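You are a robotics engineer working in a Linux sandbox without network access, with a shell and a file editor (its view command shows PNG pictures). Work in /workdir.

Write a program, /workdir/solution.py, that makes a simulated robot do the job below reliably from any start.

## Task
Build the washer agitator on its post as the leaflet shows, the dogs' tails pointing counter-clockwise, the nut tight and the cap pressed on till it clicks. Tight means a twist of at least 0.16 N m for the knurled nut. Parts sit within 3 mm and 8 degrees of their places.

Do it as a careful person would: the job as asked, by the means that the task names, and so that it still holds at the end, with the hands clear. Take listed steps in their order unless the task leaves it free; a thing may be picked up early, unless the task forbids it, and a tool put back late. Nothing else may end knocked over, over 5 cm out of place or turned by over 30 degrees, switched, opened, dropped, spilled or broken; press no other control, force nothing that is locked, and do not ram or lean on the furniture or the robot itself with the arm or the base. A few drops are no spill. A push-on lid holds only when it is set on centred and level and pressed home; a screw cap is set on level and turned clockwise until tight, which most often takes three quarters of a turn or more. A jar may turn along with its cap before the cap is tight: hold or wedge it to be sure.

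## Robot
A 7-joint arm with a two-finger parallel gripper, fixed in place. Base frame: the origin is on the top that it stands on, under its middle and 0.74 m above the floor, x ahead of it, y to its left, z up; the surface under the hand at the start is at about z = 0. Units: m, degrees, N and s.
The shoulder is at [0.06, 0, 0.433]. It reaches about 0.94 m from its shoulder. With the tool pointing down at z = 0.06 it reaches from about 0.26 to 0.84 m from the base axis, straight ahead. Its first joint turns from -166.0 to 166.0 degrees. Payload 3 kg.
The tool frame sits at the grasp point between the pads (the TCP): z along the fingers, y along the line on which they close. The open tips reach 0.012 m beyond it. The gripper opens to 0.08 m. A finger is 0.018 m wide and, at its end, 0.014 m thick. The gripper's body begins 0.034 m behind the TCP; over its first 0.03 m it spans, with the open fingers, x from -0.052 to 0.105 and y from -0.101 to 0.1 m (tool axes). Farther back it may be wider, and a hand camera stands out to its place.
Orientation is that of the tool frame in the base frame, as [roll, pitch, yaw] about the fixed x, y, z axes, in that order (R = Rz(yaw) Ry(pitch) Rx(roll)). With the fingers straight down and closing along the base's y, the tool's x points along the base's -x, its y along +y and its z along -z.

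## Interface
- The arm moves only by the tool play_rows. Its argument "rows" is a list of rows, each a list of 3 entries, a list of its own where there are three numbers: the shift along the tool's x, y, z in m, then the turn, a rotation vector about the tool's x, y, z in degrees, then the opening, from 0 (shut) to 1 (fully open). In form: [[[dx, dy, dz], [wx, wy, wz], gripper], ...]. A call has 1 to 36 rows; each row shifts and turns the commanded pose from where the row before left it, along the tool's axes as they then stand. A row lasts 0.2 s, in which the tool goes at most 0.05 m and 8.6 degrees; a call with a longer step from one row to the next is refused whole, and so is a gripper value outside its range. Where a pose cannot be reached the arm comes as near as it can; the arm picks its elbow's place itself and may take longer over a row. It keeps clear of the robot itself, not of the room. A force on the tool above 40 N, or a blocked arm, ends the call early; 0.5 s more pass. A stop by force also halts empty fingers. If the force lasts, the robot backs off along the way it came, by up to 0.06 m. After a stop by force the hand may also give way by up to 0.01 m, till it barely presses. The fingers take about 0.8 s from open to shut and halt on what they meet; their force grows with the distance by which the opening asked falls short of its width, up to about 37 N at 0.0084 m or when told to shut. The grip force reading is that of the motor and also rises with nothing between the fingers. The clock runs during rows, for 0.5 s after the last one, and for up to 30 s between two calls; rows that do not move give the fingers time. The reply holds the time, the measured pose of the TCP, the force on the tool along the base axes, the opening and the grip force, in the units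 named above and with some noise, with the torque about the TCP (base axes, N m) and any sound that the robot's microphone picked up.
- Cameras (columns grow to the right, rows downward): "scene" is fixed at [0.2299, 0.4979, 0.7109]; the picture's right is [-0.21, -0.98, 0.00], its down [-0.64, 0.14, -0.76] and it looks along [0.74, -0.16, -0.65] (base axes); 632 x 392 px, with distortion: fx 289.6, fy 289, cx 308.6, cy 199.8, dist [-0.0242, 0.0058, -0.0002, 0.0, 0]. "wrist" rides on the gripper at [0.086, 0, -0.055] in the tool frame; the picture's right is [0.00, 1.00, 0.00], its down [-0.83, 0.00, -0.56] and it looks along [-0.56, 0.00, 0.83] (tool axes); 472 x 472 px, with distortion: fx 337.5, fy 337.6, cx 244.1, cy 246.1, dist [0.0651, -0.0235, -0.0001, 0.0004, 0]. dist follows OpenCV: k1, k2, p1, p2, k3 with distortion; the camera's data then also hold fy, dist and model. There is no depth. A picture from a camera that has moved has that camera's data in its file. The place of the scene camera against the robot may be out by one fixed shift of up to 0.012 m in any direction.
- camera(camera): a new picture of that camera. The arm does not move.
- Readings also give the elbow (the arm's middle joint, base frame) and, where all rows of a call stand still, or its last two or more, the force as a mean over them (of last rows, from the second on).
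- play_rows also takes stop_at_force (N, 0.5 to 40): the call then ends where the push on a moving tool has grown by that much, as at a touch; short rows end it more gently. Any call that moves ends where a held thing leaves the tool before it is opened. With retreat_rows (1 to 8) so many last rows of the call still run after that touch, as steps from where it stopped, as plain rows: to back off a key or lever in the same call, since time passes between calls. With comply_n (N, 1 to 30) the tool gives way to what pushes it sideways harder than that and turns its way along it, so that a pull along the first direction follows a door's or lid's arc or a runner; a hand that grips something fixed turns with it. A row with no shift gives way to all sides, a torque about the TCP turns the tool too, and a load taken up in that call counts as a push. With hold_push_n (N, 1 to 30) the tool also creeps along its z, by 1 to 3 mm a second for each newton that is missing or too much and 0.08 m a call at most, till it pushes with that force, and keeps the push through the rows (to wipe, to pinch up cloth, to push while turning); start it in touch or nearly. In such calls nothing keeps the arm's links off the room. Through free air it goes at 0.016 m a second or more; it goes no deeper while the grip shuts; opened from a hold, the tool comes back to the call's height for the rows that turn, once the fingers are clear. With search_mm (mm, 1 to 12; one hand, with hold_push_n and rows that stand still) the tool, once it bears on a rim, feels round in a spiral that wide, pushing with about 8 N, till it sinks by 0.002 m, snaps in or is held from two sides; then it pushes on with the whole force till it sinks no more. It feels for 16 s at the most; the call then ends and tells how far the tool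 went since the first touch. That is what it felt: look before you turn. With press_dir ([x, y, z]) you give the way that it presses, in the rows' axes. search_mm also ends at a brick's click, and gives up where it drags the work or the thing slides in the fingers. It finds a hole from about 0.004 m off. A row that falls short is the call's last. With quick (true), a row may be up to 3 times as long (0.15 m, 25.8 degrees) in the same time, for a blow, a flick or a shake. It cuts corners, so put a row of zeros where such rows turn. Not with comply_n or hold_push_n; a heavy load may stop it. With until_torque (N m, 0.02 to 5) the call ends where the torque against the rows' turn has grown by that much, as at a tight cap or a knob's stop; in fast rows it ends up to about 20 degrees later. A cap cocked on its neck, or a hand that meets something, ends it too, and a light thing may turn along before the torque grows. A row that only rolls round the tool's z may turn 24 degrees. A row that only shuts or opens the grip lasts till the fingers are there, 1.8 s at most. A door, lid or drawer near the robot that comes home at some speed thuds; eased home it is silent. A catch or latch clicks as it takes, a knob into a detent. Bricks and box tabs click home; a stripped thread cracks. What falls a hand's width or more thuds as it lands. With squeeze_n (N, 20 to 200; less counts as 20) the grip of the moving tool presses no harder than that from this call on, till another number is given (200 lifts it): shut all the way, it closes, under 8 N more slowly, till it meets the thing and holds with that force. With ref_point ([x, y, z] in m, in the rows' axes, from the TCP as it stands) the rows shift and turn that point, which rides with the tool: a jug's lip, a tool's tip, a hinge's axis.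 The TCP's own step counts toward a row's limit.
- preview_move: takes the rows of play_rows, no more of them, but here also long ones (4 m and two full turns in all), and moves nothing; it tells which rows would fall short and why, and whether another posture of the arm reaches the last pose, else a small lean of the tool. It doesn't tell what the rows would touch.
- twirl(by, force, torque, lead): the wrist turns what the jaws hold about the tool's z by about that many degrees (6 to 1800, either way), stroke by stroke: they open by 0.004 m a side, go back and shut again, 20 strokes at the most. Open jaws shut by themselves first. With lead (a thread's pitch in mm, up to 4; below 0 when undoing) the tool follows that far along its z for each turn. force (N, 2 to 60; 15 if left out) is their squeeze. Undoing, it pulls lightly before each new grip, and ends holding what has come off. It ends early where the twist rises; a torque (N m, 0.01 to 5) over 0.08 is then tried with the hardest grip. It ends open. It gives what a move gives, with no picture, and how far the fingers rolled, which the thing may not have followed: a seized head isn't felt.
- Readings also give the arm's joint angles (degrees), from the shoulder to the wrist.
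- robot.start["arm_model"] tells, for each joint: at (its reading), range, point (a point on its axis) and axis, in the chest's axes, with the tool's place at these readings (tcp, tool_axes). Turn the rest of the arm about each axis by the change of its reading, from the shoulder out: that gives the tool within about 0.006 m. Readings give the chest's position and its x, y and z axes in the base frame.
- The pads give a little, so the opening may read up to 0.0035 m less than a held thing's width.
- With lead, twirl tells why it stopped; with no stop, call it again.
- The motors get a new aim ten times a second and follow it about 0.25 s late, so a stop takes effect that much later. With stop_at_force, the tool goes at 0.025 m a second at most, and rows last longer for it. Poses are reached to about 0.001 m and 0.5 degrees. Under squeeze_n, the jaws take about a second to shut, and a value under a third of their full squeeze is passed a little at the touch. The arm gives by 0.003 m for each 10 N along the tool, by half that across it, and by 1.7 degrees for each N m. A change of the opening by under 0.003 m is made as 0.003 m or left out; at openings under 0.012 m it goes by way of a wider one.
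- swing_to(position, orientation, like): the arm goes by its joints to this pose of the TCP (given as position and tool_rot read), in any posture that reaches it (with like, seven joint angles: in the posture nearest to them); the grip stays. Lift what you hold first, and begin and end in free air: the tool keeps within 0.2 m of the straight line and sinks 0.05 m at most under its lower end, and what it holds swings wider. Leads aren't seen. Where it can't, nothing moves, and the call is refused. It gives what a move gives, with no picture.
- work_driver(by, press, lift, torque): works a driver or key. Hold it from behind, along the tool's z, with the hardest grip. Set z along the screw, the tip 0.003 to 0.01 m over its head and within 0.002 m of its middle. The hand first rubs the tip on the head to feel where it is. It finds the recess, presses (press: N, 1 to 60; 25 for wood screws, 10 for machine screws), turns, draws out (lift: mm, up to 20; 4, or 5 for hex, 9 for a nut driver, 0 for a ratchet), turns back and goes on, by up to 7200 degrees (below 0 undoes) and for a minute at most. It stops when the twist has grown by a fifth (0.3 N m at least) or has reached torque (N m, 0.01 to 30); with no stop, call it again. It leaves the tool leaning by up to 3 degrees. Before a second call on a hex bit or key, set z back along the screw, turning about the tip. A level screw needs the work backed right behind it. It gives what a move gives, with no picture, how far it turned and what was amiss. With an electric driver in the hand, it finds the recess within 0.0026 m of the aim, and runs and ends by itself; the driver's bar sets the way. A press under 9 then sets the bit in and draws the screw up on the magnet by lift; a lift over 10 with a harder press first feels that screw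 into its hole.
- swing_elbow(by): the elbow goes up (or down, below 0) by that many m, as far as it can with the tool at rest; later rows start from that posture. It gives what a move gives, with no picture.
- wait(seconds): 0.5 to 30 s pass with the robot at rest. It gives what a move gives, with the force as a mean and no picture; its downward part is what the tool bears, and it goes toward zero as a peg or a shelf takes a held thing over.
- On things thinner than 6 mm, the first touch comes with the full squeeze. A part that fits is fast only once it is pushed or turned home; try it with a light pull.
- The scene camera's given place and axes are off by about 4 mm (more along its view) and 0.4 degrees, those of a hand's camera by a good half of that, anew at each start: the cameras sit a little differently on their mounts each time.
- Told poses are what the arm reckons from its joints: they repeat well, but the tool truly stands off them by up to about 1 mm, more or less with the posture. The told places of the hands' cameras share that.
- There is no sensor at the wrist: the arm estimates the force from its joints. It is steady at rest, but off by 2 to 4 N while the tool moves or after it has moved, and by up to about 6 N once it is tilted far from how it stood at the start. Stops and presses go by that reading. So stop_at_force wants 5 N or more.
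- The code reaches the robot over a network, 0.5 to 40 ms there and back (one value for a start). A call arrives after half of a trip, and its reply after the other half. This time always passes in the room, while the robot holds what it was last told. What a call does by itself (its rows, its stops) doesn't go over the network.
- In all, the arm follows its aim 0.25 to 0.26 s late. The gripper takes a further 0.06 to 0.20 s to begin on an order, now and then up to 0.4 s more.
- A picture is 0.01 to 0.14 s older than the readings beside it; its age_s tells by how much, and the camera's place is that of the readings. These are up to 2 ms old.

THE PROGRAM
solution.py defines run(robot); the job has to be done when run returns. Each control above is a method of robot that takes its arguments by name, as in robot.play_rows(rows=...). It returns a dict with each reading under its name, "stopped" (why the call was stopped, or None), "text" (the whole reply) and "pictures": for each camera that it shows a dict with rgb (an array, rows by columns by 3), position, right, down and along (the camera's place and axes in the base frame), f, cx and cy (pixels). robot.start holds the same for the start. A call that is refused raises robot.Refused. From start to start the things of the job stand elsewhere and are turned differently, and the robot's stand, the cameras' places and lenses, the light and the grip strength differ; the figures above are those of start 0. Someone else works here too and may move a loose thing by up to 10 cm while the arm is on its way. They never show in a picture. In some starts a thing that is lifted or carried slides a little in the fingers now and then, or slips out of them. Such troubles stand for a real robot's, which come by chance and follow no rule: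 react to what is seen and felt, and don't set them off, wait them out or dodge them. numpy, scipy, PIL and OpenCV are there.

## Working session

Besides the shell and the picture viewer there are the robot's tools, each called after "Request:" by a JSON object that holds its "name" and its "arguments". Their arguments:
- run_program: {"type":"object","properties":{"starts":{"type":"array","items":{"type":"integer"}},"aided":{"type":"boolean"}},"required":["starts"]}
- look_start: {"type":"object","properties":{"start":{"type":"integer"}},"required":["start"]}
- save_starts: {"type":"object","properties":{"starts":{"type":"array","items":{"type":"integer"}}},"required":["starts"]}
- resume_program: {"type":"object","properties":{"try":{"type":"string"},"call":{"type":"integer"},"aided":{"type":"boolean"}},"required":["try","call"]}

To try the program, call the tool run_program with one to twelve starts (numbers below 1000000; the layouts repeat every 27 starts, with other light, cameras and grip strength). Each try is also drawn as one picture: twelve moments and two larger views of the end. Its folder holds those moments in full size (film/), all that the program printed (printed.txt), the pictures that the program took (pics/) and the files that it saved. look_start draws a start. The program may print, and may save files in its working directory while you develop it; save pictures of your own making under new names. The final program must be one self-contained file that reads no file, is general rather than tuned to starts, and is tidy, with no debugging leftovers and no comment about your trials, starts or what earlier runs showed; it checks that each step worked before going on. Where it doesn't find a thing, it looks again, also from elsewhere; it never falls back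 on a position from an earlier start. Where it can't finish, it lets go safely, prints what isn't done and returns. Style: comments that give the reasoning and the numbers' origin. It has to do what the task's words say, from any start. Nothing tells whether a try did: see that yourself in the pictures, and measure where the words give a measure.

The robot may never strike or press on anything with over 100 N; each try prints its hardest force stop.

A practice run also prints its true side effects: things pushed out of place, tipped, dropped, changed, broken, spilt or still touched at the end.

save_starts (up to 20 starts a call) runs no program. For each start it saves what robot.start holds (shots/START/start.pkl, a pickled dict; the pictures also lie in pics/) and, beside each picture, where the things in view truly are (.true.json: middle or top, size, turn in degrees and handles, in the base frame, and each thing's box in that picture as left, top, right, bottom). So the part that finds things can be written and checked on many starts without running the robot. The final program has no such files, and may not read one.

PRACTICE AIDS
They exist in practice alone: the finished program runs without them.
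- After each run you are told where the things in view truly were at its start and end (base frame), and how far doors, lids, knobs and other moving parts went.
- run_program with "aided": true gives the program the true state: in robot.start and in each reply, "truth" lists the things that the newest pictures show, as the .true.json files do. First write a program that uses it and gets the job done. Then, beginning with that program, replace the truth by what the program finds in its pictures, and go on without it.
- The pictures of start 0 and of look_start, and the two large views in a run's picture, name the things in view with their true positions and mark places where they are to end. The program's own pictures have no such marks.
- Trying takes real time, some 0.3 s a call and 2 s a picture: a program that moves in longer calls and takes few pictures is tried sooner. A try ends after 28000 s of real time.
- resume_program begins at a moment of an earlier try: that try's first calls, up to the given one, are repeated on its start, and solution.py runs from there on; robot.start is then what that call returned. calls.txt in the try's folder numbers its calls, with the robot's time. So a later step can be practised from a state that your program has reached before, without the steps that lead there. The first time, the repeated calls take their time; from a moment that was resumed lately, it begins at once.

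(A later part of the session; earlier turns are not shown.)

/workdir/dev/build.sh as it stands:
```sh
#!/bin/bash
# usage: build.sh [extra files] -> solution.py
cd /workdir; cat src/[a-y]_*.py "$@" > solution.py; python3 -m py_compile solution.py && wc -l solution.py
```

```bash
cd /workdir; cat src/c_picture.py src/d_fit.py; cat dev/rec.py; cd dev; python3 vf.py 043
```

```text
# ---------------------------------------------------------------------------------------------
# Pictures, and the coarse search for things on the table
# ---------------------------------------------------------------------------------------------

class Picture:
    """One picture with its lens and its camera's pose (x right, y down, z along the view). The hand
    camera's told pose lies up to 1 mm off what the tool's reading gives, so it is taken from the arm."""

    def __init__(self, data, arm=None):
        self.rgb = np.asarray(data["rgb"], np.float32)
        self.focal = np.array([data["f"], data.get("fy", data["f"])], float)
        self.middle = np.array([data["cx"], data["cy"]], float)
        self.dist = np.array(data.get("dist", np.zeros(5)), float)
        axes = turn(turn_vector(np.column_stack([data["right"], data["down"], data["along"]])))
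        self.camera = Pose(np.array(data["position"], float), axes)
        self.usable = np.ones(self.rgb.shape[:2], np.float32)
        if arm:
            self.joints, self.tool, self.camera = arm.joints, arm.pose, arm.pose * arm.mount
            self.hide_fingers(arm.opening)

    def project(self, points, camera=None):
        """Pixels of points in the base frame. What is behind or far beside the view lands outside."""
        camera = camera or self.camera
        seen = (points - camera.p) @ camera.R
        depth = np.maximum(seen[..., 2], 1e-6)
        x, y = np.clip(seen[..., 0] / depth, -1.5, 1.5), np.clip(seen[..., 1] / depth, -1.5, 1.5)
        k1, k2, p1, p2, k3 = self.dist
        r2 = x * x + y * y
        scale = 1 + r2 * (k1 + r2 * (k2 + r2 * k3))
        u = x * scale + 2 * p1 * x * y + p2 * (r2 + 2 * x * x)
        v = y * scale + p1 * (r2 + 2 * y * y) + 2 * p2 * x * y
        return np.stack([u, v], axis=-1) * self.focal + self.middle

    def sample(self, image, points):
        """The values of a picture-sized image at a 2-D array of points; 0 outside the picture."""
        pixels = self.project(points).astype(np.float32)
        return cv2.remap(image, pixels[..., 0], pixels[..., 1], cv2.INTER_LINEAR)

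    def hide(self, corners, margin=2):
        """Marks the outline of a convex body as unusable."""
        hull = cv2.convexHull(np.round(self.project(corners)).astype(np.int32))
        cv2.fillConvexPoly(self.usable, hull, 0)
        cv2.polylines(self.usable, [hull], True, 0, 2 * margin + 1)

    def hide_fingers(self, opening):
        for side in (-1, 1):
            for block in FINGER_BLOCKS:
                corners = [(x, side * (opening / 2 + y), z)
                           for half, inner, outer, z in block for x in (-half, half) for y in (inner, outer)]
                self.hide(self.tool(corners))

    @cached_property
    def gradients(self):
        """The change of the colours per pixel, rightward and downward, as a share of the brightness
        round about, so that edges in the shade count as much as those in the light."""
        image, around = (cv2.GaussianBlur(self.rgb, (0, 0), blur) for blur in (0.7, 3))
        return [1.7 * cv2.Scharr(image, -1, *axis, scale=1 / 32) / (around + 25) for axis in ((1, 0), (0, 1))]

    @cached_property
    def classes(self):
        """Soft masks by colour. They use log ratios against the table's own colour, so that neither
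        shade nor the camera's warm or cool cast changes them much."""
        red, green, blue = cv2.split(np.log(cv2.GaussianBlur(self.rgb, (0, 0), 0.7) + 8))
        greenness, warmth, light = green - (red + blue) / 2, red - blue, (red + green + blue) / 3
        # The table's greenness is about 0.13; grey, white and blue parts stay under 0.05.
        likely = (greenness > 0.07) & (greenness < 0.25) & (warmth > -0.05) & (warmth < 0.5) & (light > 3.5)
        if likely.sum() < 500:
            likely[:] = True
        greener, warmer, lighter = (value - np.median(value[likely]) for value in (greenness, warmth, light))
        is_green = ramp(greenness, 0.035, 0.075)
        is_blue = ramp(-warmer, 0.15, 0.3) * ramp(blue - green, -0.08, 0.0)
        is_yellow = ramp(warmer, 0.15, 0.35) * ramp(greenness, 0.08, 0.14) * ramp(lighter, -0.6, -0.3)
        # The cream keeper is nearly as green as the table, but lighter by 0.35 or more.
        is_cream = ramp(lighter / 0.45 - greener / 0.10, 0.9, 1.2) * ramp(lighter, 0.15, 0.3)
        is_floor = ramp(warmer, 0.25, 0.45)  # the wooden floor beyond the table's edge
        is_table = is_green * (1 - is_blue) * (1 - is_yellow) * (1 - is_cream) * (1 - is_floor)
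        other = (1 - is_table) * (1 - is_blue)
        black = ramp(-lighter, 0.9, 1.4)
        classes = {
            "table": is_table * (1 - black), "blue": is_blue, "yellow": is_yellow,
            "white": other * ramp(lighter, 0.0, 0.25),
            "dark": np.maximum(other * ramp(-lighter, -0.25, 0.0), black * (1 - is_blue)),
        }
        classes["not blue"] = 1 - is_blue
        classes["not white"] = 1 - classes["white"]
        classes["not table"] = 1 - classes["table"]
        return classes


# A finger as two blocks, each given by two sections (half width in x, inner and outer y from the
# pad's face, z), in the tool frame: the padded tip, and the shank that slants out to the body.
FINGER_BLOCKS = (((0.0095, 0.0, 0.015, 0.0125), (0.0095, 0.0, 0.015, -0.010)),
                 ((0.0095, 0.006, 0.017, -0.006), (0.011, 0.010, 0.028, -0.034)))


def table_grid(middle, half, cell):
    steps = np.arange(-round(half / cell), round(half / cell) + 1) * cell
    return np.dstack([*np.meshgrid(middle[0] + steps, middle[1] + steps), np.zeros((len(steps),) * 2)])


def score_map(pictures, looks, middle, half, ground=lambda places: 0.0):
    """How much each place in a square on the table looks like a round thing, as a mean over the
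    pictures that show it. `looks` lists rings about the thing's axis (colour class, inner radius,
    outer radius, height, weight); the score is the product of their shares, each to its weight.
    `ground` gives the height of what a thing would lie on; where that is raised, it counts as table."""
    reach = max(outer for _, _, outer, _, _ in looks)
    cell = max(0.002, reach / 20)
    places, border = table_grid(middle, half + reach, cell), slice(round(reach / cell), -round(reach / cell))
    places[..., 2] = ground(places)
    total, weight = np.zeros(places.shape[:2]), np.zeros(places.shape[:2])
    for picture in pictures:
        score, shown = 1.0, 1.0
        for name, inner, outer, height, power in looks:
            size = np.arange(-np.ceil(outer / cell), np.ceil(outer / cell) + 1) * cell
            radius = np.hypot(*np.meshgrid(size, size))
            kernel = ((radius >= inner) & (radius <= outer)).astype(np.float32)
            layers = picture.sample(np.dstack([picture.usable, picture.usable * picture.classes[name]]), places + UP * height)
            if name == "table":
                layers[places[..., 2] > 0.003] = 1
            usable, matching = cv2.split(cv2.filter2D(layers, -1, kernel / kernel.sum(), borderType=cv2.BORDER_CONSTANT))
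            score = score * np.clip(matching / np.maximum(usable, 1e-3), 0, 1) ** power
            shown = shown * ramp(usable, 0.5, 0.9)
        # Near and steep views count most.
        offset = picture.camera.p - places
        quality = shown * (offset[..., 2] / np.sum(offset ** 2, axis=-1)) ** 2
        total += quality * score
        weight += quality
    return places[border, border], (total / (weight + 0.05))[border, border]


def best_places(places, score, count, apart):
    """Up to `count` (score, place) peaks that lie at least `apart` from each other."""
    score, peaks = score.copy(), []
    for _ in range(count):
        best = np.unravel_index(np.argmax(score), score.shape)
        distance = np.linalg.norm(places - places[best], axis=-1)
        top = (distance < apart / 2) * np.maximum(score - 0.8 * score[best], 0)
        if top.sum() <= 0:
            break
        peaks.append((float(score[best]), np.tensordot(top, places, 2) / top.sum()))
        score[distance < apart] = 0
    return peaks


# ---------------------------------------------------------------------------------------------
# Exact poses: a model's edges are laid on the edges in the picture
# ---------------------------------------------------------------------------------------------

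@dataclass
class Edges:
    """Points on a body's edges with the way that each edge runs. A point with a `facing` is the
    foot of a wall and shows only from that side. One that runs no way lies on a smooth face and
    shows where the view grazes it."""
    points: np.ndarray
    along: np.ndarray
    facing: np.ndarray

    def __add__(self, other):
        return Edges(*(np.vstack(pair) for pair in zip(vars(self).values(), vars(other).values())))

    def __getitem__(self, which):
        return Edges(self.points[which], self.along[which], self.facing[which])

    def placed(self, pose):
        return Edges(pose(self.points), self.along @ pose.R.T, self.facing @ pose.R.T)

    def fourfold(self):
        return sum((self.placed(Pose.upright([0, 0, 0], k * 90 * DEG)) for k in (1, 2, 3)), self)


def circle(radius, z, count, foot=0, span=(0, 360), middle=(0, 0)):
    """A level circle or arc. foot is 1 at the foot of an outer wall, -1 at that of a bore."""
    angles = (span[0] + (np.arange(count) + 0.5) / count * (span[1] - span[0])) * DEG
    return Edges(level(angles) * radius + [*middle, z], level(angles + 90 * DEG), level(angles) * foot)


def lines(corners, z, count, foot=0):
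    """The straight edges through these corners (counter-clockwise), `count` points on each."""
    corners = np.array([[x, y, z] for x, y in corners])
    share = 0.1 + 0.8 * (np.arange(count)[:, None] + 0.5) / count
    points = np.vstack([a + share * (b - a) for a, b in zip(corners, corners[1:])])
    along = np.repeat(np.diff(corners, axis=0), count, axis=0)
    along /= np.linalg.norm(along, axis=1)[:, None]
    return Edges(points, along, np.cross(along, UP) * foot)


def prism(outline, holes, height, rest):
    """The edges of a part with straight walls, from those at its foot, when it lies at the pose `rest`."""
    edges = []
    for z, face in ((0, -rest.R[:, 2]), (height, rest.R[:, 2])):
        rim, bores = (item.placed(rest * Pose.upright(UP * z)) for item in (outline, holes))
        if face[2] > 0.5:
            edges += [replace(rim, facing=0 * rim.facing), bores]
        elif face[2] < -0.5:
            edges += [rim]
        else:  # an upright face shows from its own side, but the upper part of its rim from all sides
            edges += [replace(rim, facing=(rim.facing[:, 2:] < 0.5) * face), replace(bores, facing=bores.facing + face)]
    return sum(edges[1:], edges[0])


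def wall(radius, low, high):
    """The smooth side of a cylinder."""
    return smooth_face([(radius, z, 0.0) for z in np.linspace(low, high, 4)])


def rounding(radius, z, across, up, span):
    """The smooth face that an ellipse with these half axes sweeps; span is that of its normal's slope."""
    slopes = np.arange(*span, 4) * DEG
    size = np.hypot(across * np.cos(slopes), up * np.sin(slopes))
    return smooth_face(list(zip(radius + across ** 2 * np.cos(slopes) / size, z + up ** 2 * np.sin(slopes) / size, slopes)))


def smooth_face(profile):
    """Points all round the z axis, from a profile's (radius, z, slope of the normal)."""
    out = level(np.arange(72) * 5 * DEG)
    points = np.vstack([out * radius + UP * z for radius, z, _ in profile])
    return Edges(points, np.zeros_like(points), np.vstack([out * np.cos(slope) + UP * np.sin(slope) for _, _, slope in profile]))


def in_sight(picture, pose, edges, blockers):
    """The edge points that the camera can see. Blockers are upright cylinders (pose, radius, from z, to z)."""
    points = pose(edges.points)
    to_camera = picture.camera.p - points
    to_camera /= np.linalg.norm(to_camera, axis=1)[:, None]
    smooth, toward = ~edges.along.any(axis=1), np.sum(edges.facing @ pose.R.T * to_camera, axis=1)
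    shown = np.where(smooth, np.abs(toward) < 0.04, ~edges.facing.any(axis=1) | (toward > 0.1))
    shown &= picture.sample(picture.usable, points[None])[0] > 0.99
    for frame, radius, low, high in blockers:
        start, way = frame.inverse()(points), to_camera @ frame.R
        enter, leave = (np.maximum((z - start[:, 2]) / np.maximum(way[:, 2], 1e-3), 0.0) for z in (low, high))
        nearest = -np.sum(start[:, :2] * way[:, :2], axis=1) / np.maximum(np.sum(way[:, :2] ** 2, axis=1), 1e-9)
        miss = np.linalg.norm(start[:, :2] + np.clip(nearest, enter, leave)[:, None] * way[:, :2], axis=1)
        shown &= (miss > radius) | (leave < 0.001)
    along = np.where(smooth[:, None], np.cross(edges.facing, to_camera @ pose.R), edges.along)
    return Edges(edges.points, along, edges.facing)[shown]


def pixels_and_normals(picture, pose, edges, camera=None):
    pixels = picture.project(pose(edges.points), camera)
    way = picture.project(pose(edges.points + 1e-4 * edges.along), camera) - pixels
    way /= np.maximum(np.linalg.norm(way, axis=1), 1e-9)[:, None]
    return pixels, np.column_stack([way[:, 1], -way[:, 0]])


def contrast_across(picture, pixels, normals):
    """How fast the colour changes along the normals, for a 2-D array of pixels."""
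    pixels = pixels.astype(np.float32)
    right, down = (cv2.remap(image, pixels[..., 0], pixels[..., 1], cv2.INTER_CUBIC) for image in picture.gradients)
    return np.linalg.norm(right * normals[..., :1] + down * normals[..., 1:], axis=-1)


def nearest_edges(picture, pixels, normals, reach):
    """For each pixel, the offset along its normal to the best edge within `reach` pixels, and a weight."""
    offsets = np.arange(-reach - 0.5, reach + 0.6, 0.5)
    contrast = contrast_across(picture, pixels[:, None] + offsets[None, :, None] * normals[:, None], normals[:, None])
    before, here, after = contrast[:, :-2], contrast[:, 1:-1], contrast[:, 2:]
    merit = ((here >= before) & (here > after)) * np.sqrt(here) * np.exp(-0.5 * (offsets[1:-1] / (0.7 * reach)) ** 2)
    rows, best = np.arange(len(pixels)), np.argmax(merit, axis=1)
    before, here, after = before[rows, best], here[rows, best], after[rows, best]
    fine = 0.25 * (before - after) / np.minimum(before - 2 * here + after, -1e-6)
    return offsets[1:-1][best] + np.clip(fine, -0.5, 0.5), (merit[rows, best] > 0) * ramp(here, *EDGE_CONTRAST)


# Colour change per pixel at which an edge begins to count and counts fully; grain stays below it.
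EDGE_CONTRAST = (0.06, 0.22)


def fit_edges(pictures, edges, blockers, poses_for, sigmas, start=None, reaches=(3, 2, 2)):
    """Finds the numbers x for which poses_for(x), a (camera, body) pose for each picture, lays the
    edges best. x is expected within `sigmas` of zero. Gives x and the share of edges that match."""
    sigmas = np.asarray(sigmas, float)
    x = np.zeros(len(sigmas)) if start is None else start
    for reach in reaches:
        found = []
        for picture, (camera, pose) in zip(pictures, poses_for(x)):
            shown = in_sight(picture, pose, edges, blockers(pose))
            if len(shown.points) < 8:
                return x, 0.0
            pixels, normals = pixels_and_normals(picture, pose, shown, camera)
            offsets, weights = nearest_edges(picture, pixels, normals, reach)
            found.append((shown.points, pixels + offsets[:, None] * normals, normals, weights))
        weights = np.concatenate([item[3] for item in found])

        def misses(values):
            return np.concatenate([np.sum((picture.project(pose(points), camera) - targets) * normals, axis=1)
                                   for picture, (camera, pose), (points, targets, normals, _)
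                                   in zip(pictures, poses_for(values), found)])

        for _ in range(4):
            miss = misses(x)
            slopes = np.column_stack([(misses(x + step) - miss) / 1e-2 for step in np.diag(sigmas) * 1e-2])
            trust = weights / (1 + (miss / (0.25 * reach)) ** 2) ** 2
            x = x - sigmas * np.linalg.solve(slopes.T @ (slopes * trust[:, None]) + np.eye(len(x)),
                                             slopes.T @ (trust * miss) + x / sigmas)
    return x, float(np.mean((np.abs(misses(x)) < 1.0) * ramp(weights, 0, 0.3)))


def locate(picture, kind, guess, ranges, others=(), frame=None):
    """The pose of a thing near a guess, and the share of its edges that match there. `ranges` says
    how far the guess may be off: three shifts along, and three turns about, the axes of `frame`
    (the guess itself if none is given). `others` are things that may hide it."""
    frame, ranges = frame or guess, np.asarray(ranges, float)
    inside = frame.inverse() * guess
    # The others, except wide discs, are made 1.5 mm fatter, since their places are known no better from a new side.
    hidden_by = [(axes, radius + 0.0015 * (high - low > 0.02 or radius < 0.01), low, high)
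                 for thing in others for axes, radius, low, high in thing.kind.blockers(thing.pose)]

    def pose_at(x):
        return frame * Pose(x[:3], turn(x[3:])) * inside

    def blockers(pose):
        return hidden_by + kind.blockers(pose)

    # First a grid, in steps that move the edges by about 1.5 pixels, or coarser if that is too many.
    shown = in_sight(picture, guess, kind.edges, blockers(guess))
    if len(shown.points) < 8:
        return guess, 0.0
    shown = shown[::1 + len(shown.points) // 90].placed(inside)
    pixel = np.linalg.norm(picture.camera.p - guess.p) / picture.focal[0]
    steps = 1.5 * pixel * np.array([1, 1, 1, 3 / kind.radius, 3 / kind.radius, 1.5 / kind.radius])
    while np.prod(2 * (ranges // steps) + 1) > 15000:
        steps *= 1.1
    grid = np.array(list(itertools.product(*(np.arange(-count, count + 1) * step for count, step in zip(ranges // steps, steps)))))
    axes, places = frame.R @ turn(grid[:, 3:]), frame(grid[:, :3])
    pixels, ahead = (picture.project(points @ axes.transpose(0, 2, 1) + places[:, None])
                     for points in (shown.points, shown.points + 1e-4 * shown.along))
    normals = (ahead - pixels)[..., ::-1] * [1, -1]
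    normals /= np.maximum(np.linalg.norm(normals, axis=-1, keepdims=True), 1e-9)
    scores = np.mean(np.tanh(contrast_across(picture, pixels, normals) / 0.3), axis=1)
    start = grid[np.argmax(scores - 0.02 * np.sum((grid / ranges) ** 2, axis=1))]
    x, match = fit_edges([picture], kind.edges, blockers, lambda x: [(picture.camera, pose_at(x))], ranges / 2, start)
    # A few edges match anywhere, so a pose at which the others hide most of the thing counts for less.
    pose = pose_at(x)
    seen, unhidden = (len(in_sight(picture, pose, kind.edges, by).points) for by in (blockers(pose), kind.blockers(pose)))
    return pose, match * min(1.0, seen / (0.6 * unhidden + 1))


# ---- development wrapper: records every reply ----
import pickle, time, traceback, os
np.set_printoptions(precision=4,suppress=True,linewidth=170)
LOG=[]
def note(*a):
    LOG.append(' '.join(str(x) for x in a))
def mm(v,d=1): return '['+' '.join(f'{x*1000:.{d}f}' for x in v)+']'
STD=('t','stops so far','position','tool_rot','wrist_force','ft_torque','opening','grasp_force','joint angles','elbow','chest position','chest axes','mean force',"joints allow a turn about the tool's z of")
class Recorder:
    def __init__(self,robot):
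        self._r=robot; self.start=robot.start; self.Refused=robot.Refused; self.log=[('start',{},robot.start)]
    def __getattr__(self,name):
        def call(**kw):
            try: r=getattr(self._r,name)(**kw)
            except self._r.Refused as e:
                self.log.append((name,kw,str(e))); note('REFUSED',name,e); raise
            self.log.append((name,kw,r))
            if name!='camera':
                extra=' | '.join(l for l in r['text'].split('\n') if l.split(':')[0] not in STD)
                note(f"  #{len(self.log)-1} {name[:5]} {len(kw.get('rows',[]))}",{k:v for k,v in kw.items() if k not in('rows','position','orientation','like','press_dir')} or '',
                     f"t{r.get('t')} p{mm(r['position'])} F{r['wrist_force']} o{r['opening']*1000:.1f} g{r['grasp_force']}", np.round(r['joint angles']).astype(int).tolist() if name=='swing_to' else '',extra.replace('the force on the tool changed by as much as was asked; the commanded pose now lies on the row\'s line, as far along as the tool got','TOUCH')[:400])
            return r
        return call
_locate=locate
SHOTS=[]; FITS=[]
import sys
_look=Arm.look
def _l(self):
    p=_look(self); p.k=len(REC.log)-1; return p
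Arm.look=_l
def locate(picture,kind,guess,ranges,others=(),frame=None):
    pose,match=_locate(picture,kind,guess,ranges,others,frame)
    f=frame or guess
    if QUIET:
        QUIET[0].append((match,picture,kind,guess,ranges,others,frame,pose)); return pose,match
    return record(match,picture,kind,guess,ranges,others,frame,pose,sys._getframe(1).f_code.co_name)
QUIET=[]
_bm=Bench.measure
def _m(self,thing,picture,postures,*a):
    QUIET.append([])
    try: r=_bm(self,thing,picture,postures,*a)
    finally: got=QUIET.pop()
    if got:
        best=max(got,key=lambda g:g[0]); record(*best,'bench_measure')
        if len(postures)>1: LOG[-1]+=' postures '+' '.join(f'{max(g[0] for g in got if g[2] is k):.2f}' for k in postures)
    return r
Bench.measure=_m
def record(match,picture,kind,guess,ranges,others,frame,pose,who):
    f=frame or guess
    note(f" L{len(SHOTS)} #{len(REC.log)-1} {kind.name[-6:]} m{match:.2f} p{mm(pose.p)} yaw{pose.yaw/DEG:.1f} lean{pose.lean/DEG:.1f} d{mm((pose.p-guess.p)@f.R)} r{(turn_vector(pose.R@guess.R.T)@f.R/DEG).round(1)}")
    sh=in_sight(picture,pose,kind.edges,[b for t in others for b in t.kind.blockers(t.pose)]+kind.blockers(pose))
    tp=lambda q: None if q is None else (q.p,q.R)
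    FITS.append(dict(k=getattr(picture,'k',None),camera=tp(picture.camera),usable=np.packbits(picture.usable>0.5),tool=tp(picture.tool),kind=kind.name,guess=tp(guess),ranges=ranges,others=[(t.kind.name,tp(t.pose)) for t in others],frame=tp(frame),pose=tp(pose),match=match,who=who))
    im=cv2.resize(picture.rgb.astype(np.uint8),None,fx=2,fy=2,interpolation=cv2.INTER_CUBIC)
    if len(sh.points):
        px,n=pixels_and_normals(picture,pose,sh); off,w=nearest_edges(picture,px,n,2)
        for p,o,ww in zip(px,off,w):
            cv2.circle(im,tuple(np.round(((p+0.5)*2-0.5)*4).astype(int).tolist()),6,(0,255,0) if (abs(o)<1 and ww>0.1) else (255,0,0),-1,cv2.LINE_AA,2)
        c=(px.max(0)+px.min(0)); h=int(max(60,(px.max(0)-px.min(0)).max()*1.25))
        im=cv2.getRectSubPix(im,(2*h,2*h),(float(c[0]),float(c[1])))
    im=cv2.resize(im,(400,400),interpolation=cv2.INTER_AREA); cv2.putText(im,f'L{len(SHOTS)} #{len(REC.log)-1} {match:.2f}',(4,18),0,0.6,(255,0,255),2)
    SHOTS.append(cv2.imencode('.jpg',im[:,:,::-1],[1,92])[1])
    return pose,match
def traced(cls,name):
    f=getattr(cls,name)
    def g(self,*a,**k):
        note(f'{name}',*[getattr(x,'name',None) or getattr(getattr(x,'kind',None),'name','') for x in a])
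        try: return f(self,*a,**k)
        except Trouble as e:
            note(f'TROUBLE in {name}: {e}'); raise
    setattr(cls,name,g)
for _c in (Job,Hand,Bench):
  for _n in ('install','inspect','pick','set_on','screw_on','relocate','empty_hand','press_on','put_down','survey_again','resume_on_post','roll_over','put_aside','true_up'):
    if hasattr(_c,_n): traced(_c,_n)
_fp=Bench.find_parts
def _f(self,*a):
    _fp(self,*a); note('  parts',*[f'{t.kind.name[-4:]}{mm(t.pose.p[:2],0)}' for t in self.loose])
Bench.find_parts=_f
_pk=Hand.grasp
def _p(self,part,ap,*a):
    h,t=heading_and_tilt((part.pose*ap.label.tool).R); note(f'  grip cost {ap.cost:.1f} heading {h/DEG:.0f} tilt {t/DEG:.0f}'); return _pk(self,part,ap,*a)
Hand.grasp=_p
def print(*a,_print=print): note('PRINT',*a); _print(*a)
_run=run
def run(robot):
    r=Recorder(robot); globals()['REC']=r; t=time.time()
    try: _run(r)
    except Exception: __import__('builtins').print(traceback.format_exc()[-200:]); note('\n'.join(l for l in traceback.format_exc().split('\n') if not l.startswith('    ') and ' in g' not in l))
    finally:
        print=__import__('builtins').print
        if not os.environ.get('REPLAY'): pickle.dump(r.log,open('log.pkl','wb'))
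        pickle.dump(SHOTS,open('shots.pkl','wb')); pickle.dump(FITS,open('fits.pkl','wb')); open('notes.txt','w').write('\n'.join(LOG)+'\n')
        print('calls',len(r.log),'real',round(time.time()-t),'cpu',round(time.process_time()))
43_start105  ring 1/55/0 cam 1/77/0 keeper 1/85/0 nut 1/137/0 camyaw 0 dogs [(0, 70), (0, 70), (0, 70), (1, 70)] ccw [13, 16, 14, 13]
43_start106  ring 2/55/0 cam 2/77/0 keeper 2/85/0 nut 1/137/0 camyaw 0 dogs [(1, 70), (0, 70), (0, 70), (0, 70)] ccw [10, 16, 12, 16]
43_start107  ring 0/55/0 cam 0/77/0 keeper 1/85/0 nut 0/137/0 camyaw 0 dogs [(0, 70), (5, 70), (0, 70), (0, 70)] ccw [15, 9, 14, 14]
43_start108  ring 1/55/0 cam 0/77/0 keeper 1/85/0 nut 0/137/0 camyaw 0 dogs [(1, 70), (0, 70), (1, 70), (0, 70)] ccw [15, 15, 13, 13]
43_start109  ring 1/55/0 cam 0/77/0 keeper 0/85/0 nut 0/137/0 camyaw 0 dogs [(0, 70), (-1, 70), (0, 70), (3, 70)] ccw [16, 15, 15, 12]
43_start110  ring 1/55/0 cam 0/77/0 keeper 1/85/0 nut 0/137/0 camyaw -2 dogs [(-1, 70), (0, 70), (-2, 70), (-2, 70)] ccw [16, 13, 15, 17]
43_start111  ring 1/55/0 cam 0/77/0 keeper 0/85/0 nut 1/137/0 camyaw 0 dogs [(0, 70), (-1, 70), (0, 70), (3, 70)] ccw [15, 16, 14, 12]
43_start112  ring 1/55/0 cam 1/77/0 keeper 1/85/0 nut 1/137/0 camyaw -1 dogs [(0, 70), (0, 70), (0, 70), (-1, 70)] ccw [13, 13, 16, 16]
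43_start113  ring 1/55/0 cam 0/77/0 keeper 1/85/0 nut 1/137/0 camyaw 0 dogs [(-3, 70), (1, 70), (1, 70), (1, 70)] ccw [18, 12, 15, 13]Traceback (most recent call last):
  File "/workdir/dev/vf.py", line 11, in <module>
    T=[T for T in Ts if sum('t dog' in t['name'] and np.linalg.norm(t['centre'][:2]-c)<0.04 for t in T)==4 and any('cam' in t['name'] for t in T)][-1]
      ~~~~~~~~~~~~~~~~~~~~~~~~~~~~~~~~~~~~~~~~~~~~~~~~~~~~~~~~~~~~~~~~~~~~~~~~~~~~~~~~~~~~~~~~~~~~~~~~~~~~~~~~~~~~~~~~~~~~~~~~~~~~~~~~~~~~~~~~~~~~^^^^
IndexError: list index out of range
```

```bash
cd /workdir; grep -n -B14 -A14 "TROUBLE in set_on" runs/043_start114/notes.txt | cut -c1-220 | head -70; cat runs/043_start114/printed.txt | cut -c1-200 | head -30
```

```text
72-  #54 play_ 17 {'stop_at_force': 8} t85.3 p[602.3 -287.6 34.0] F[-1.0, 1.9, 2.6] o40.9 g0.0  
73- L27 #55 et cam m0.81 p[601.0 -288.8 0.2] yaw41.8 lean0.0 d[-0.1 -0.3 0.0] r[ 0.  -0.  -0.1]
74-  #56 play_ 1  t86.6 p[602.4 -287.5 33.9] F[-1.2, 1.5, 2.9] o22.0 g27.2  
75-  #57 play_ 7  t88.5 p[627.5 -275.1 74.8] F[0.7, 0.2, 0.9] o22.0 g27.3  
76- L28 #58 et cam m0.91 p[625.9 -276.0 41.9] yaw41.9 lean0.2 d[-0.1 -0.3 0.8] r[0.1 0.7 0.2]
77-  #59 swing 0  t90.2 p[627.4 -275.6 219.9] F[-0.3, -0.5, 0.6] o22.0 g26.2 [-16, 50, -2, 76, -28, 89, -35] 
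78-  #60 swing 0  t92.0 p[439.8 -327.1 219.6] F[0.8, -2.4, -0.9] o22.0 g26.8 [-45, 35, 0, 101, 10, 88, 11] 
79-  #61 swing 0  t92.8 p[440.2 -327.3 195.2] F[-0.2, -0.8, -2.6] o22.0 g27.5 [-45, 38, 0, 100, 11, 86, 10] 
80-set_on 
81-  #62 play_ 4 {'stop_at_force': 8} t94.1 p[440.1 -327.2 195.3] F[-0.4, -0.6, -2.7] o22.0 g26.7  
82- L29 #63 et cam m0.82 p[439.2 -325.4 162.2] yaw-45.1 lean0.0 d[-0.1 -0.0 -0.3] r[0.1 0.1 0. ]
83- L30 #63 base m0.85 p[438.8 -325.3 0.1] yaw-45.2 lean0.0 d[0.0 0.1 -0.1] r[-0.  -0.  -0.1]
84-  #64 play_ 3  t95.4 p[440.1 -327.2 195.3] F[-0.4, -0.7, -2.8] o22.0 g26.6  
85-  #65 play_ 18 {'stop_at_force': 8} t99.3 p[439.4 -325.6 127.5] F[0.6, -1.8, -1.3] o21.8 g26.6  stopped in row 17: TOUCH
86:TROUBLE in set_on: a move was cut short (stopped in row 17: the force on the tool changed by as much as was asked; the commanded pose now lies on the row's line, as far along as the tool got)
87-TROUBLE in install: a move was cut short (stopped in row 17: the force on the tool changed by as much as was asked; the commanded pose now lies on the row's line, as far along as the tool got)
88-PRINT Fitting the ratchet cam: a move was cut short (stopped in row 17: the force on the tool changed by as much as was asked; the commanded pose now lies on the row's line, as far along as the tool got).
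89-install ratchet cam  
90-empty_hand
91-  #66 play_ 14 {'stop_at_force': 12} t102.7 p[439.4 -325.7 186.6] F[1.7, -1.5, -1.2] o21.8 g26.6  
92-put_aside
93-put_down 
94-  #67 swing 0  t103.7 p[439.4 -325.8 219.4] F[0.7, -0.5, -1.3] o21.8 g26.9 [-46, 35, 1, 101, 10, 88, 11] 
95-  #68 swing 0  t105.4 p[530.7 -144.5 219.7] F[1.3, 0.6, 1.9] o21.8 g26.7 [-11, 32, 0, 107, -18, 83, -16] 
96-  #69 swing 0  t106.7 p[530.1 -143.9 73.3] F[-0.5, 2.2, 1.3] o21.8 g27.2 [-10, 49, 0, 102, -18, 71, -13] 
97-  #70 play_ 12 {'stop_at_force': 6} t109.2 p[530.5 -144.5 40.2] F[0.0, 0.5, 3.3] o21.8 g27.7  stopped in row 10: TOUCH
98-  #71 play_ 1  t110.2 p[530.5 -144.5 40.1] F[0.1, 0.3, 2.4] o31.7 g0.1  
99-  #72 play_ 8  t112.3 p[577.1 -131.5 91.2] F[0.2, -0.3, 2.3] o31.7 g0.0  
100-  #73 play_ 1  t113.4 p[577.0 -131.5 91.1] F[0.1, -0.3, 2.2] o80.1 g0.1  
Fitting the ratchet cam: a move was cut short (stopped in row 17: the force on the tool changed by as much as was asked; the commanded pose now lies on the row's line, as far along as the tool got).
Fitting the ratchet dog: the ratchet dog is not where it was.
Fitting the ratchet dog: there is no way to grip the ratchet dog.
Fitting the ratchet dog: there is no way to grip the ratchet dog.
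Fitting the ratchet dog: there is no way to grip the ratchet dog.
Fitting the ratchet dog: there is no way to grip the ratchet dog.
Fitting the ratchet dog: there is no way to grip the ratchet dog.
Fitting the ratchet dog: there is no way to grip the ratchet dog.
Fitting the ratchet dog: there is no way to grip the ratchet dog.
Stopped: fitting the ratchet dog failed 8 times. Not done: ratchet dog, dog keeper, spiral auger, knurled nut, cap.
calls 400 real 657 cpu 150
```

```bash
cd /workdir; cat runs/04[0-3]_*/printed.txt | grep -v "^calls\|is built" | cut -c1-110 | sed 's/[0-9.]\+/N/g' | sort | uniq -c | sort -rn | head -40
```

```text
      9 Fitting the ratchet dog: a move was cut short (the held thing left the tool; the commanded pose is now the mea
      7 Fitting the ratchet dog: there is no way to grip the ratchet dogN
      5 Fitting the ratchet dog: the ratchet dog is not where it wasN
      4 Fitting the bearing ring: the bearing ring is not where it wasN
      2 Fitting the ratchet cam: the ratchet cam is not where it wasN
      2 Fitting the dog keeper: a move was cut short (stopped in row N: the held thing left the tool; the commanded po
      1 Stopped: fitting the ratchet dog failed N timesN Not done: ratchet dog, dog keeper, spiral auger, knurled nut,
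      1 Fitting the spiral auger: the spiral auger has slid in the fingersN
      1 Fitting the spiral auger: a move was cut short (stopped in row N: the held thing left the tool; the commanded 
      1 Fitting the ratchet dog: the ratchet dog has slid in the fingersN
      1 Fitting the ratchet dog: the ratchet dog can't be made out in the handN
      1 Fitting the ratchet dog: a move was cut short (stopped in row N: the held thing left the tool; the commanded p
      1 Fitting the ratchet cam: a move was cut short (the force on the tool passed its limit at N N (the readings ar
      1 Fitting the ratchet cam: a move was cut short (stopped in row N: the held thing left the tool; the commanded p
      1 Fitting the ratchet cam: a move was cut short (stopped in row N: the force on the tool passed its limit at N 
      1 Fitting the ratchet cam: a move was cut short (stopped in row N: the force on the tool changed by as much as 
      1 Fitting the knurled nut: the knurled nut is not where it wasN
      1 Fitting the cap: a move was cut short (stopped in row N: the held thing left the tool; the commanded pose is n
```

```bash
cd /workdir; dev/build.sh dev/rec.py
```

```text
1888 solution.py
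```

Request:
{"name": "run_program", "arguments": {"starts": [116,117,118,119,120,121,122,123,124,125,126,127], "aided": true}}

```text
start 116: the program ran to its end; ended at 668 s after 326 calls; force stops 0; side effects: none; picture: runs/044_start116/film.png
truly, at the start (base frame, m): bearing ring middle [0.345, 0.326, 0.005], turned -139.0 degrees; ratchet cam middle [0.345, 0.77, 0.017], turned -80.0 degrees; ratchet dog middle [0.422, 0.697, 0.006], turned 174.0 degrees; ratchet dog middle [0.304, 0.588, 0.006], turned -147.0 degrees; ratchet dog middle [0.385, 0.462, 0.006], turned 59.0 degrees; ratchet dog middle [0.269, 0.621, 0.006], turned -162.0 degrees; dog keeper middle [0.489, 0.487, 0.008], turned -38.0 degrees; spiral auger middle [0.05, 0.305, 0.041], turned -47.0 degrees; knurled nut middle [0.013, 0.435, 0.01], turned 33.0 degrees; agitator cap middle [0.102, 0.473, 0.016], turned -83.0 degrees; leaflet middle [0.439, 0.177, 0.133], turned -132.0 degrees
truly, at the end (base frame, m): spiral auger middle [0.217, 0.408, 0.091], turned -62.0 degrees; agitator cap middle [0.219, 0.403, 0.141], turned -112.0 degrees; leaflet middle [0.439, 0.177, 0.133], turned -132.0 degrees
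Fitting the bearing ring: the bearing ring is not where it was.
The agitator is built.
calls 327 real 610 cpu 58

start 117: the program ran to its end; ended at 609 s after 327 calls; force stops 0; side effects: none; picture: runs/044_start117/film.png
truly, at the start (base frame, m): bearing ring middle [0.534, 0.205, 0.005], turned -126.0 degrees; ratchet cam middle [0.801, 0.076, 0.017], turned -113.0 degrees; ratchet dog middle [0.767, 0.198, 0.006], turned 138.0 degrees; ratchet dog middle [0.892, -0.056, 0.006], turned 51.0 degrees; ratchet dog middle [0.816, -0.045, 0.006], turned -55.0 degrees; ratchet dog middle [0.848, 0.18, 0.006], turned -9.0 degrees; dog keeper middle [0.686, 0.144, 0.008], turned -106.0 degrees; spiral auger middle [0.354, 0.058, 0.041], turned -32.0 degrees; knurled nut middle [0.436, -0.088, 0.01], turned -77.0 degrees; agitator cap middle [0.364, 0.198, 0.016], turned 86.0 degrees; leaflet middle [0.571, -0.28, 0.133], turned 179.0 degrees
truly, at the end (base frame, m): spiral auger middle [0.537, 0.035, 0.091], turned -46.0 degrees; agitator cap middle [0.54, 0.03, 0.141], turned 26.0 degrees; leaflet middle [0.571, -0.28, 0.133], turned 179.0 degrees
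The agitator is built.
calls 328 real 567 cpu 62

start 118: the program ran to its end; ended at 737 s after 395 calls; force stops 0; side effects: none; picture: runs/044_start118/film.png
truly, at the start (base frame, m): bearing ring middle [0.436, -0.444, 0.005], turned 121.0 degrees; ratchet cam middle [0.501, -0.107, 0.017], turned 50.0 degrees; ratchet dog middle [0.681, -0.425, 0.006], turned -15.0 degrees; ratchet dog middle [0.638, -0.27, 0.006], turned 31.0 degrees; ratchet dog middle [0.504, -0.397, 0.006], turned -147.0 degrees; ratchet dog middle [0.709, -0.326, 0.006], turned -171.0 degrees; dog keeper middle [0.574, -0.523, 0.008], turned -62.0 degrees; spiral auger middle [0.349, -0.075, 0.041], turned -117.0 degrees; knurled nut middle [0.259, 0.026, 0.01], turned 57.0 degrees; agitator cap middle [0.305, -0.352, 0.016], turned -99.0 degrees; leaflet middle [0.158, -0.46, 0.133], turned 137.0 degrees
truly, at the end (base frame, m): spiral auger middle [0.442, -0.251, 0.091], turned -132.0 degrees; agitator cap middle [0.438, -0.255, 0.141], turned -98.0 degrees; leaflet middle [0.158, -0.46, 0.133], turned 137.0 degrees
Fitting the bearing ring: the bearing ring has slid in the fingers.
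Fitting the ratchet cam: a move was cut short (stopped in row 7: the held thing left the tool; the commanded pose is now the measured one).
Fitting the cap: a move was cut short (stopped in row 6: the held thing left the tool; the commanded pose is now the measured one).
The agitator is built.
calls 396 real 641 cpu 69

start 119: the program ran to its end; ended at 572 s after 296 calls; force stops 0; side effects: none; picture: runs/044_start119/film.png
truly, at the start (base frame, m): bearing ring middle [0.801, 0.208, 0.005], turned -174.0 degrees; ratchet cam middle [0.812, 0.087, 0.017], turned 10.0 degrees; ratchet dog middle [0.732, 0.289, 0.006], turned -131.0 degrees; ratchet dog middle [0.7, 0.147, 0.006], turned -180.0 degrees; ratchet dog middle [0.562, 0.268, 0.006], turned 45.0 degrees; ratchet dog middle [0.664, 0.283, 0.006], turned 96.0 degrees; dog keeper middle [0.587, 0.004, 0.008], turned -165.0 degrees; spiral auger middle [0.362, 0.094, 0.041], turned -177.0 degrees; knurled nut middle [0.274, 0.254, 0.01], turned 58.0 degrees; agitator cap middle [0.353, 0.243, 0.016], turned -93.0 degrees; leaflet middle [0.5, -0.17, 0.133], turned -178.0 degrees
truly, at the end (base frame, m): spiral auger middle [0.495, 0.129, 0.091], turned 168.0 degrees; agitator cap middle [0.49, 0.13, 0.141], turned -136.0 degrees; leaflet middle [0.5, -0.17, 0.133], turned -178.0 degrees
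The agitator is built.
calls 297 real 527 cpu 52

start 120: the program ran to its end; ended at 696 s after 369 calls; force stops 0; side effects: none; picture: runs/044_start120/film.png
truly, at the start (base frame, m): bearing ring middle [0.598, 0.068, 0.005], turned 109.0 degrees; ratchet cam middle [0.523, -0.131, 0.017], turned -95.0 degrees; ratchet dog middle [0.397, 0.149, 0.006], turned -8.0 degrees; ratchet dog middle [0.604, 0.138, 0.006], turned 69.0 degrees; ratchet dog middle [0.59, -0.021, 0.006], turned -57.0 degrees; ratchet dog middle [0.71, 0.162, 0.006], turned -109.0 degrees; dog keeper middle [0.767, -0.004, 0.008], turned 38.0 degrees; spiral auger middle [0.205, 0.011, 0.041], turned -16.0 degrees; knurled nut middle [0.34, 0.08, 0.01], turned 112.0 degrees; agitator cap middle [0.33, 0.174, 0.016], turned 149.0 degrees
truly, at the end (base frame, m): spiral auger middle [0.434, 0.031, 0.091], turned -16.0 degrees; agitator cap middle [0.44, 0.03, 0.141], turned 103.0 degrees; leaflet middle [0.429, -0.299, 0.133], turned -180.0 degrees
Fitting the cap: the cap is not where it was.
The agitator is built.
calls 370 real 628 cpu 76

start 121: the program ran to its end; ended at 656 s after 350 calls; force stops 0; side effects: none; picture: runs/044_start121/film.png
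truly, at the start (base frame, m): bearing ring middle [0.783, 0.082, 0.005], turned 82.0 degrees; ratchet cam middle [0.637, 0.079, 0.017], turned -59.0 degrees; ratchet dog middle [0.488, 0.182, 0.006], turned -67.0 degrees; ratchet dog middle [0.789, -0.001, 0.006], turned 124.0 degrees; ratchet dog middle [0.733, 0.196, 0.006], turned 37.0 degrees; ratchet dog middle [0.772, -0.119, 0.006], turned -128.0 degrees; dog keeper middle [0.648, -0.062, 0.008], turned -48.0 degrees; spiral auger middle [0.3, 0.05, 0.041], turned -78.0 degrees; knurled nut middle [0.319, -0.126, 0.01], turned -50.0 degrees; agitator cap middle [0.173, 0.098, 0.016], turned 67.0 degrees; leaflet middle [0.417, -0.352, 0.133], turned -170.0 degrees
truly, at the end (base frame, m): spiral auger middle [0.491, -0.014, 0.091], turned -93.0 degrees; agitator cap middle [0.49, -0.02, 0.141], turned 52.0 degrees; leaflet middle [0.417, -0.352, 0.133], turned -170.0 degrees
Fitting the ratchet cam: the ratchet cam is not where it was.
Fitting the knurled nut: a move was cut short (the held thing left the tool; the commanded pose is now the measured one).
The agitator is built.
calls 351 real 588 cpu 63

start 122: the program ran to its end; ended at 604 s after 310 calls; force stops 0; side effects: none; picture: runs/044_start122/film.png
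truly, at the start (base frame, m): bearing ring middle [0.729, 0.149, 0.005], turned -31.0 degrees; ratchet cam middle [0.341, 0.107, 0.017], turned 71.0 degrees; ratchet dog middle [0.855, 0.055, 0.006], turned 45.0 degrees; ratchet dog middle [0.596, 0.169, 0.006], turned -68.0 degrees; ratchet dog middle [0.768, 0.066, 0.006], turned 174.0 degrees; ratchet dog middle [0.637, -0.048, 0.006], turned -98.0 degrees; dog keeper middle [0.559, -0.129, 0.008], turned 109.0 degrees; spiral auger middle [0.31, -0.079, 0.041], turned -35.0 degrees; knurled nut middle [0.254, 0.203, 0.01], turned -2.0 degrees; agitator cap middle [0.632, 0.069, 0.016], turned -127.0 degrees
truly, at the end (base frame, m): spiral auger middle [0.485, 0.032, 0.091], turned -20.0 degrees; agitator cap middle [0.491, 0.03, 0.141], turned -96.0 degrees; leaflet middle [0.388, -0.32, 0.133], turned 175.0 degrees
The agitator is built.
calls 311 real 533 cpu 56

start 123: the program ran to its end; ended at 624 s after 326 calls; force stops 0; side effects: none; picture: runs/044_start123/film.png
truly, at the start (base frame, m): bearing ring middle [0.843, 0.18, 0.005], turned 137.0 degrees; ratchet cam middle [0.593, -0.012, 0.017], turned -87.0 degrees; ratchet dog middle [0.667, 0.347, 0.006], turned 111.0 degrees; ratchet dog middle [0.456, 0.25, 0.006], turned 16.0 degrees; ratchet dog middle [0.684, 0.069, 0.006], turned 50.0 degrees; ratchet dog middle [0.609, 0.297, 0.006], turned 45.0 degrees; dog keeper middle [0.461, -0.028, 0.008], turned 131.0 degrees; spiral auger middle [0.26, 0.074, 0.041], turned -112.0 degrees; knurled nut middle [0.501, 0.311, 0.01], turned -93.0 degrees; agitator cap middle [0.271, 0.222, 0.016], turned -154.0 degrees
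truly, at the end (base frame, m): spiral auger middle [0.442, 0.135, 0.091], turned -111.0 degrees; agitator cap middle [0.44, 0.13, 0.141], turned 176.0 degrees; leaflet middle [0.561, -0.197, 0.133], turned -179.0 degrees
The agitator is built.
calls 327 real 554 cpu 59

start 124: the program ran to its end; ended at 630 s after 330 calls; force stops 0; side effects: none; picture: runs/044_start124/film.png
truly, at the start (base frame, m): bearing ring middle [0.598, -0.007, 0.005], turned -37.0 degrees; ratchet cam middle [0.558, -0.114, 0.017], turned 163.0 degrees; ratchet dog middle [0.628, 0.151, 0.006], turned -42.0 degrees; ratchet dog middle [0.715, -0.004, 0.006], turned 55.0 degrees; ratchet dog middle [0.384, -0.092, 0.006], turned -12.0 degrees; ratchet dog middle [0.563, 0.177, 0.006], turned 110.0 degrees; dog keeper middle [0.855, -0.012, 0.008], turned 132.0 degrees; spiral auger middle [0.259, 0.045, 0.041], turned 177.0 degrees; knurled nut middle [0.307, 0.18, 0.01], turned -150.0 degrees; agitator cap middle [0.431, 0.204, 0.016], turned 108.0 degrees; leaflet middle [0.434, -0.307, 0.133], turned -175.0 degrees
truly, at the end (base frame, m): spiral auger middle [0.445, 0.028, 0.091], turned 162.0 degrees; agitator cap middle [0.44, 0.03, 0.141], turned 78.0 degrees; leaflet middle [0.434, -0.307, 0.133], turned -175.0 degrees
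Fitting the ratchet cam: the ratchet cam is not where it was.
The agitator is built.
calls 331 real 558 cpu 65

start 125: the program ran to its end; ended at 622 s after 333 calls; force stops 0; side effects: none; picture: runs/044_start125/film.png
truly, at the start (base frame, m): bearing ring middle [0.533, 0.312, 0.005], turned 107.0 degrees; ratchet cam middle [0.461, -0.013, 0.017], turned -110.0 degrees; ratchet dog middle [0.694, 0.193, 0.006], turned -7.0 degrees; ratchet dog middle [0.835, 0.187, 0.006], turned 168.0 degrees; ratchet dog middle [0.615, 0.014, 0.006], turned -85.0 degrees; ratchet dog middle [0.616, 0.346, 0.006], turned -106.0 degrees; dog keeper middle [0.81, 0.017, 0.008], turned -126.0 degrees; spiral auger middle [0.271, 0.097, 0.041], turned -159.0 degrees; knurled nut middle [0.344, 0.213, 0.01], turned -84.0 degrees; agitator cap middle [0.306, 0.311, 0.016], turned -154.0 degrees; leaflet middle [0.505, -0.211, 0.133], turned -171.0 degrees
truly, at the end (base frame, m): spiral auger middle [0.496, 0.131, 0.091], turned -174.0 degrees; agitator cap middle [0.49, 0.13, 0.141], turned -154.0 degrees; leaflet middle [0.505, -0.211, 0.133], turned -171.0 degrees
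Fitting the ratchet dog: the ratchet dog is not where it was.
The agitator is built.
calls 334 real 578 cpu 63

start 126: the program ran to its end; ended at 644 s after 331 calls; force stops 0; side effects: none; picture: runs/044_start126/film.png
truly, at the start (base frame, m): bearing ring middle [0.382, 0.18, 0.005], turned -116.0 degrees; ratchet cam middle [0.852, 0.064, 0.017], turned -16.0 degrees; ratchet dog middle [0.774, -0.078, 0.006], turned -76.0 degrees; ratchet dog middle [0.599, 0.213, 0.006], turned 180.0 degrees; ratchet dog middle [0.496, 0.183, 0.006], turned -135.0 degrees; ratchet dog middle [0.816, 0.194, 0.006], turned -80.0 degrees; dog keeper middle [0.495, -0.124, 0.008], turned 9.0 degrees; spiral auger middle [0.31, -0.11, 0.041], turned 149.0 degrees; knurled nut middle [0.644, 0.185, 0.01], turned -91.0 degrees; agitator cap middle [0.264, 0.059, 0.016], turned 28.0 degrees; leaflet middle [0.578, -0.316, 0.133], turned 177.0 degrees
truly, at the end (base frame, m): spiral auger middle [0.496, 0.03, 0.091], turned -180.0 degrees; agitator cap middle [0.49, 0.03, 0.141], turned 10.0 degrees; leaflet middle [0.578, -0.316, 0.133], turned 177.0 degrees
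Fitting the ratchet cam: the ratchet cam is not where it was.
The agitator is built.
calls 332 real 569 cpu 66

start 127: the program ran to its end; ended at 643 s after 330 calls; force stops 0; side effects: none; picture: runs/044_start127/film.png
truly, at the start (base frame, m): bearing ring middle [0.619, 0.265, 0.005], turned 176.0 degrees; ratchet cam middle [0.689, 0.113, 0.017], turned 2.0 degrees; ratchet dog middle [0.789, 0.337, 0.006], turned 11.0 degrees; ratchet dog middle [0.703, 0.211, 0.006], turned -34.0 degrees; ratchet dog middle [0.491, -0.026, 0.006], turned 145.0 degrees; ratchet dog middle [0.852, 0.146, 0.006], turned -20.0 degrees; dog keeper middle [0.627, -0.018, 0.008], turned 54.0 degrees; spiral auger middle [0.315, 0.161, 0.041], turned -87.0 degrees; knurled nut middle [0.479, 0.268, 0.01], turned -58.0 degrees; agitator cap middle [0.416, -0.011, 0.016], turned -99.0 degrees; leaflet middle [0.438, -0.22, 0.133], turned 174.0 degrees
truly, at the end (base frame, m): spiral auger middle [0.491, 0.136, 0.091], turned -102.0 degrees; agitator cap middle [0.49, 0.13, 0.141], turned -99.0 degrees; leaflet middle [0.438, -0.22, 0.133], turned 174.0 degrees
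The agitator is built.
calls 331 real 588 cpu 65
```

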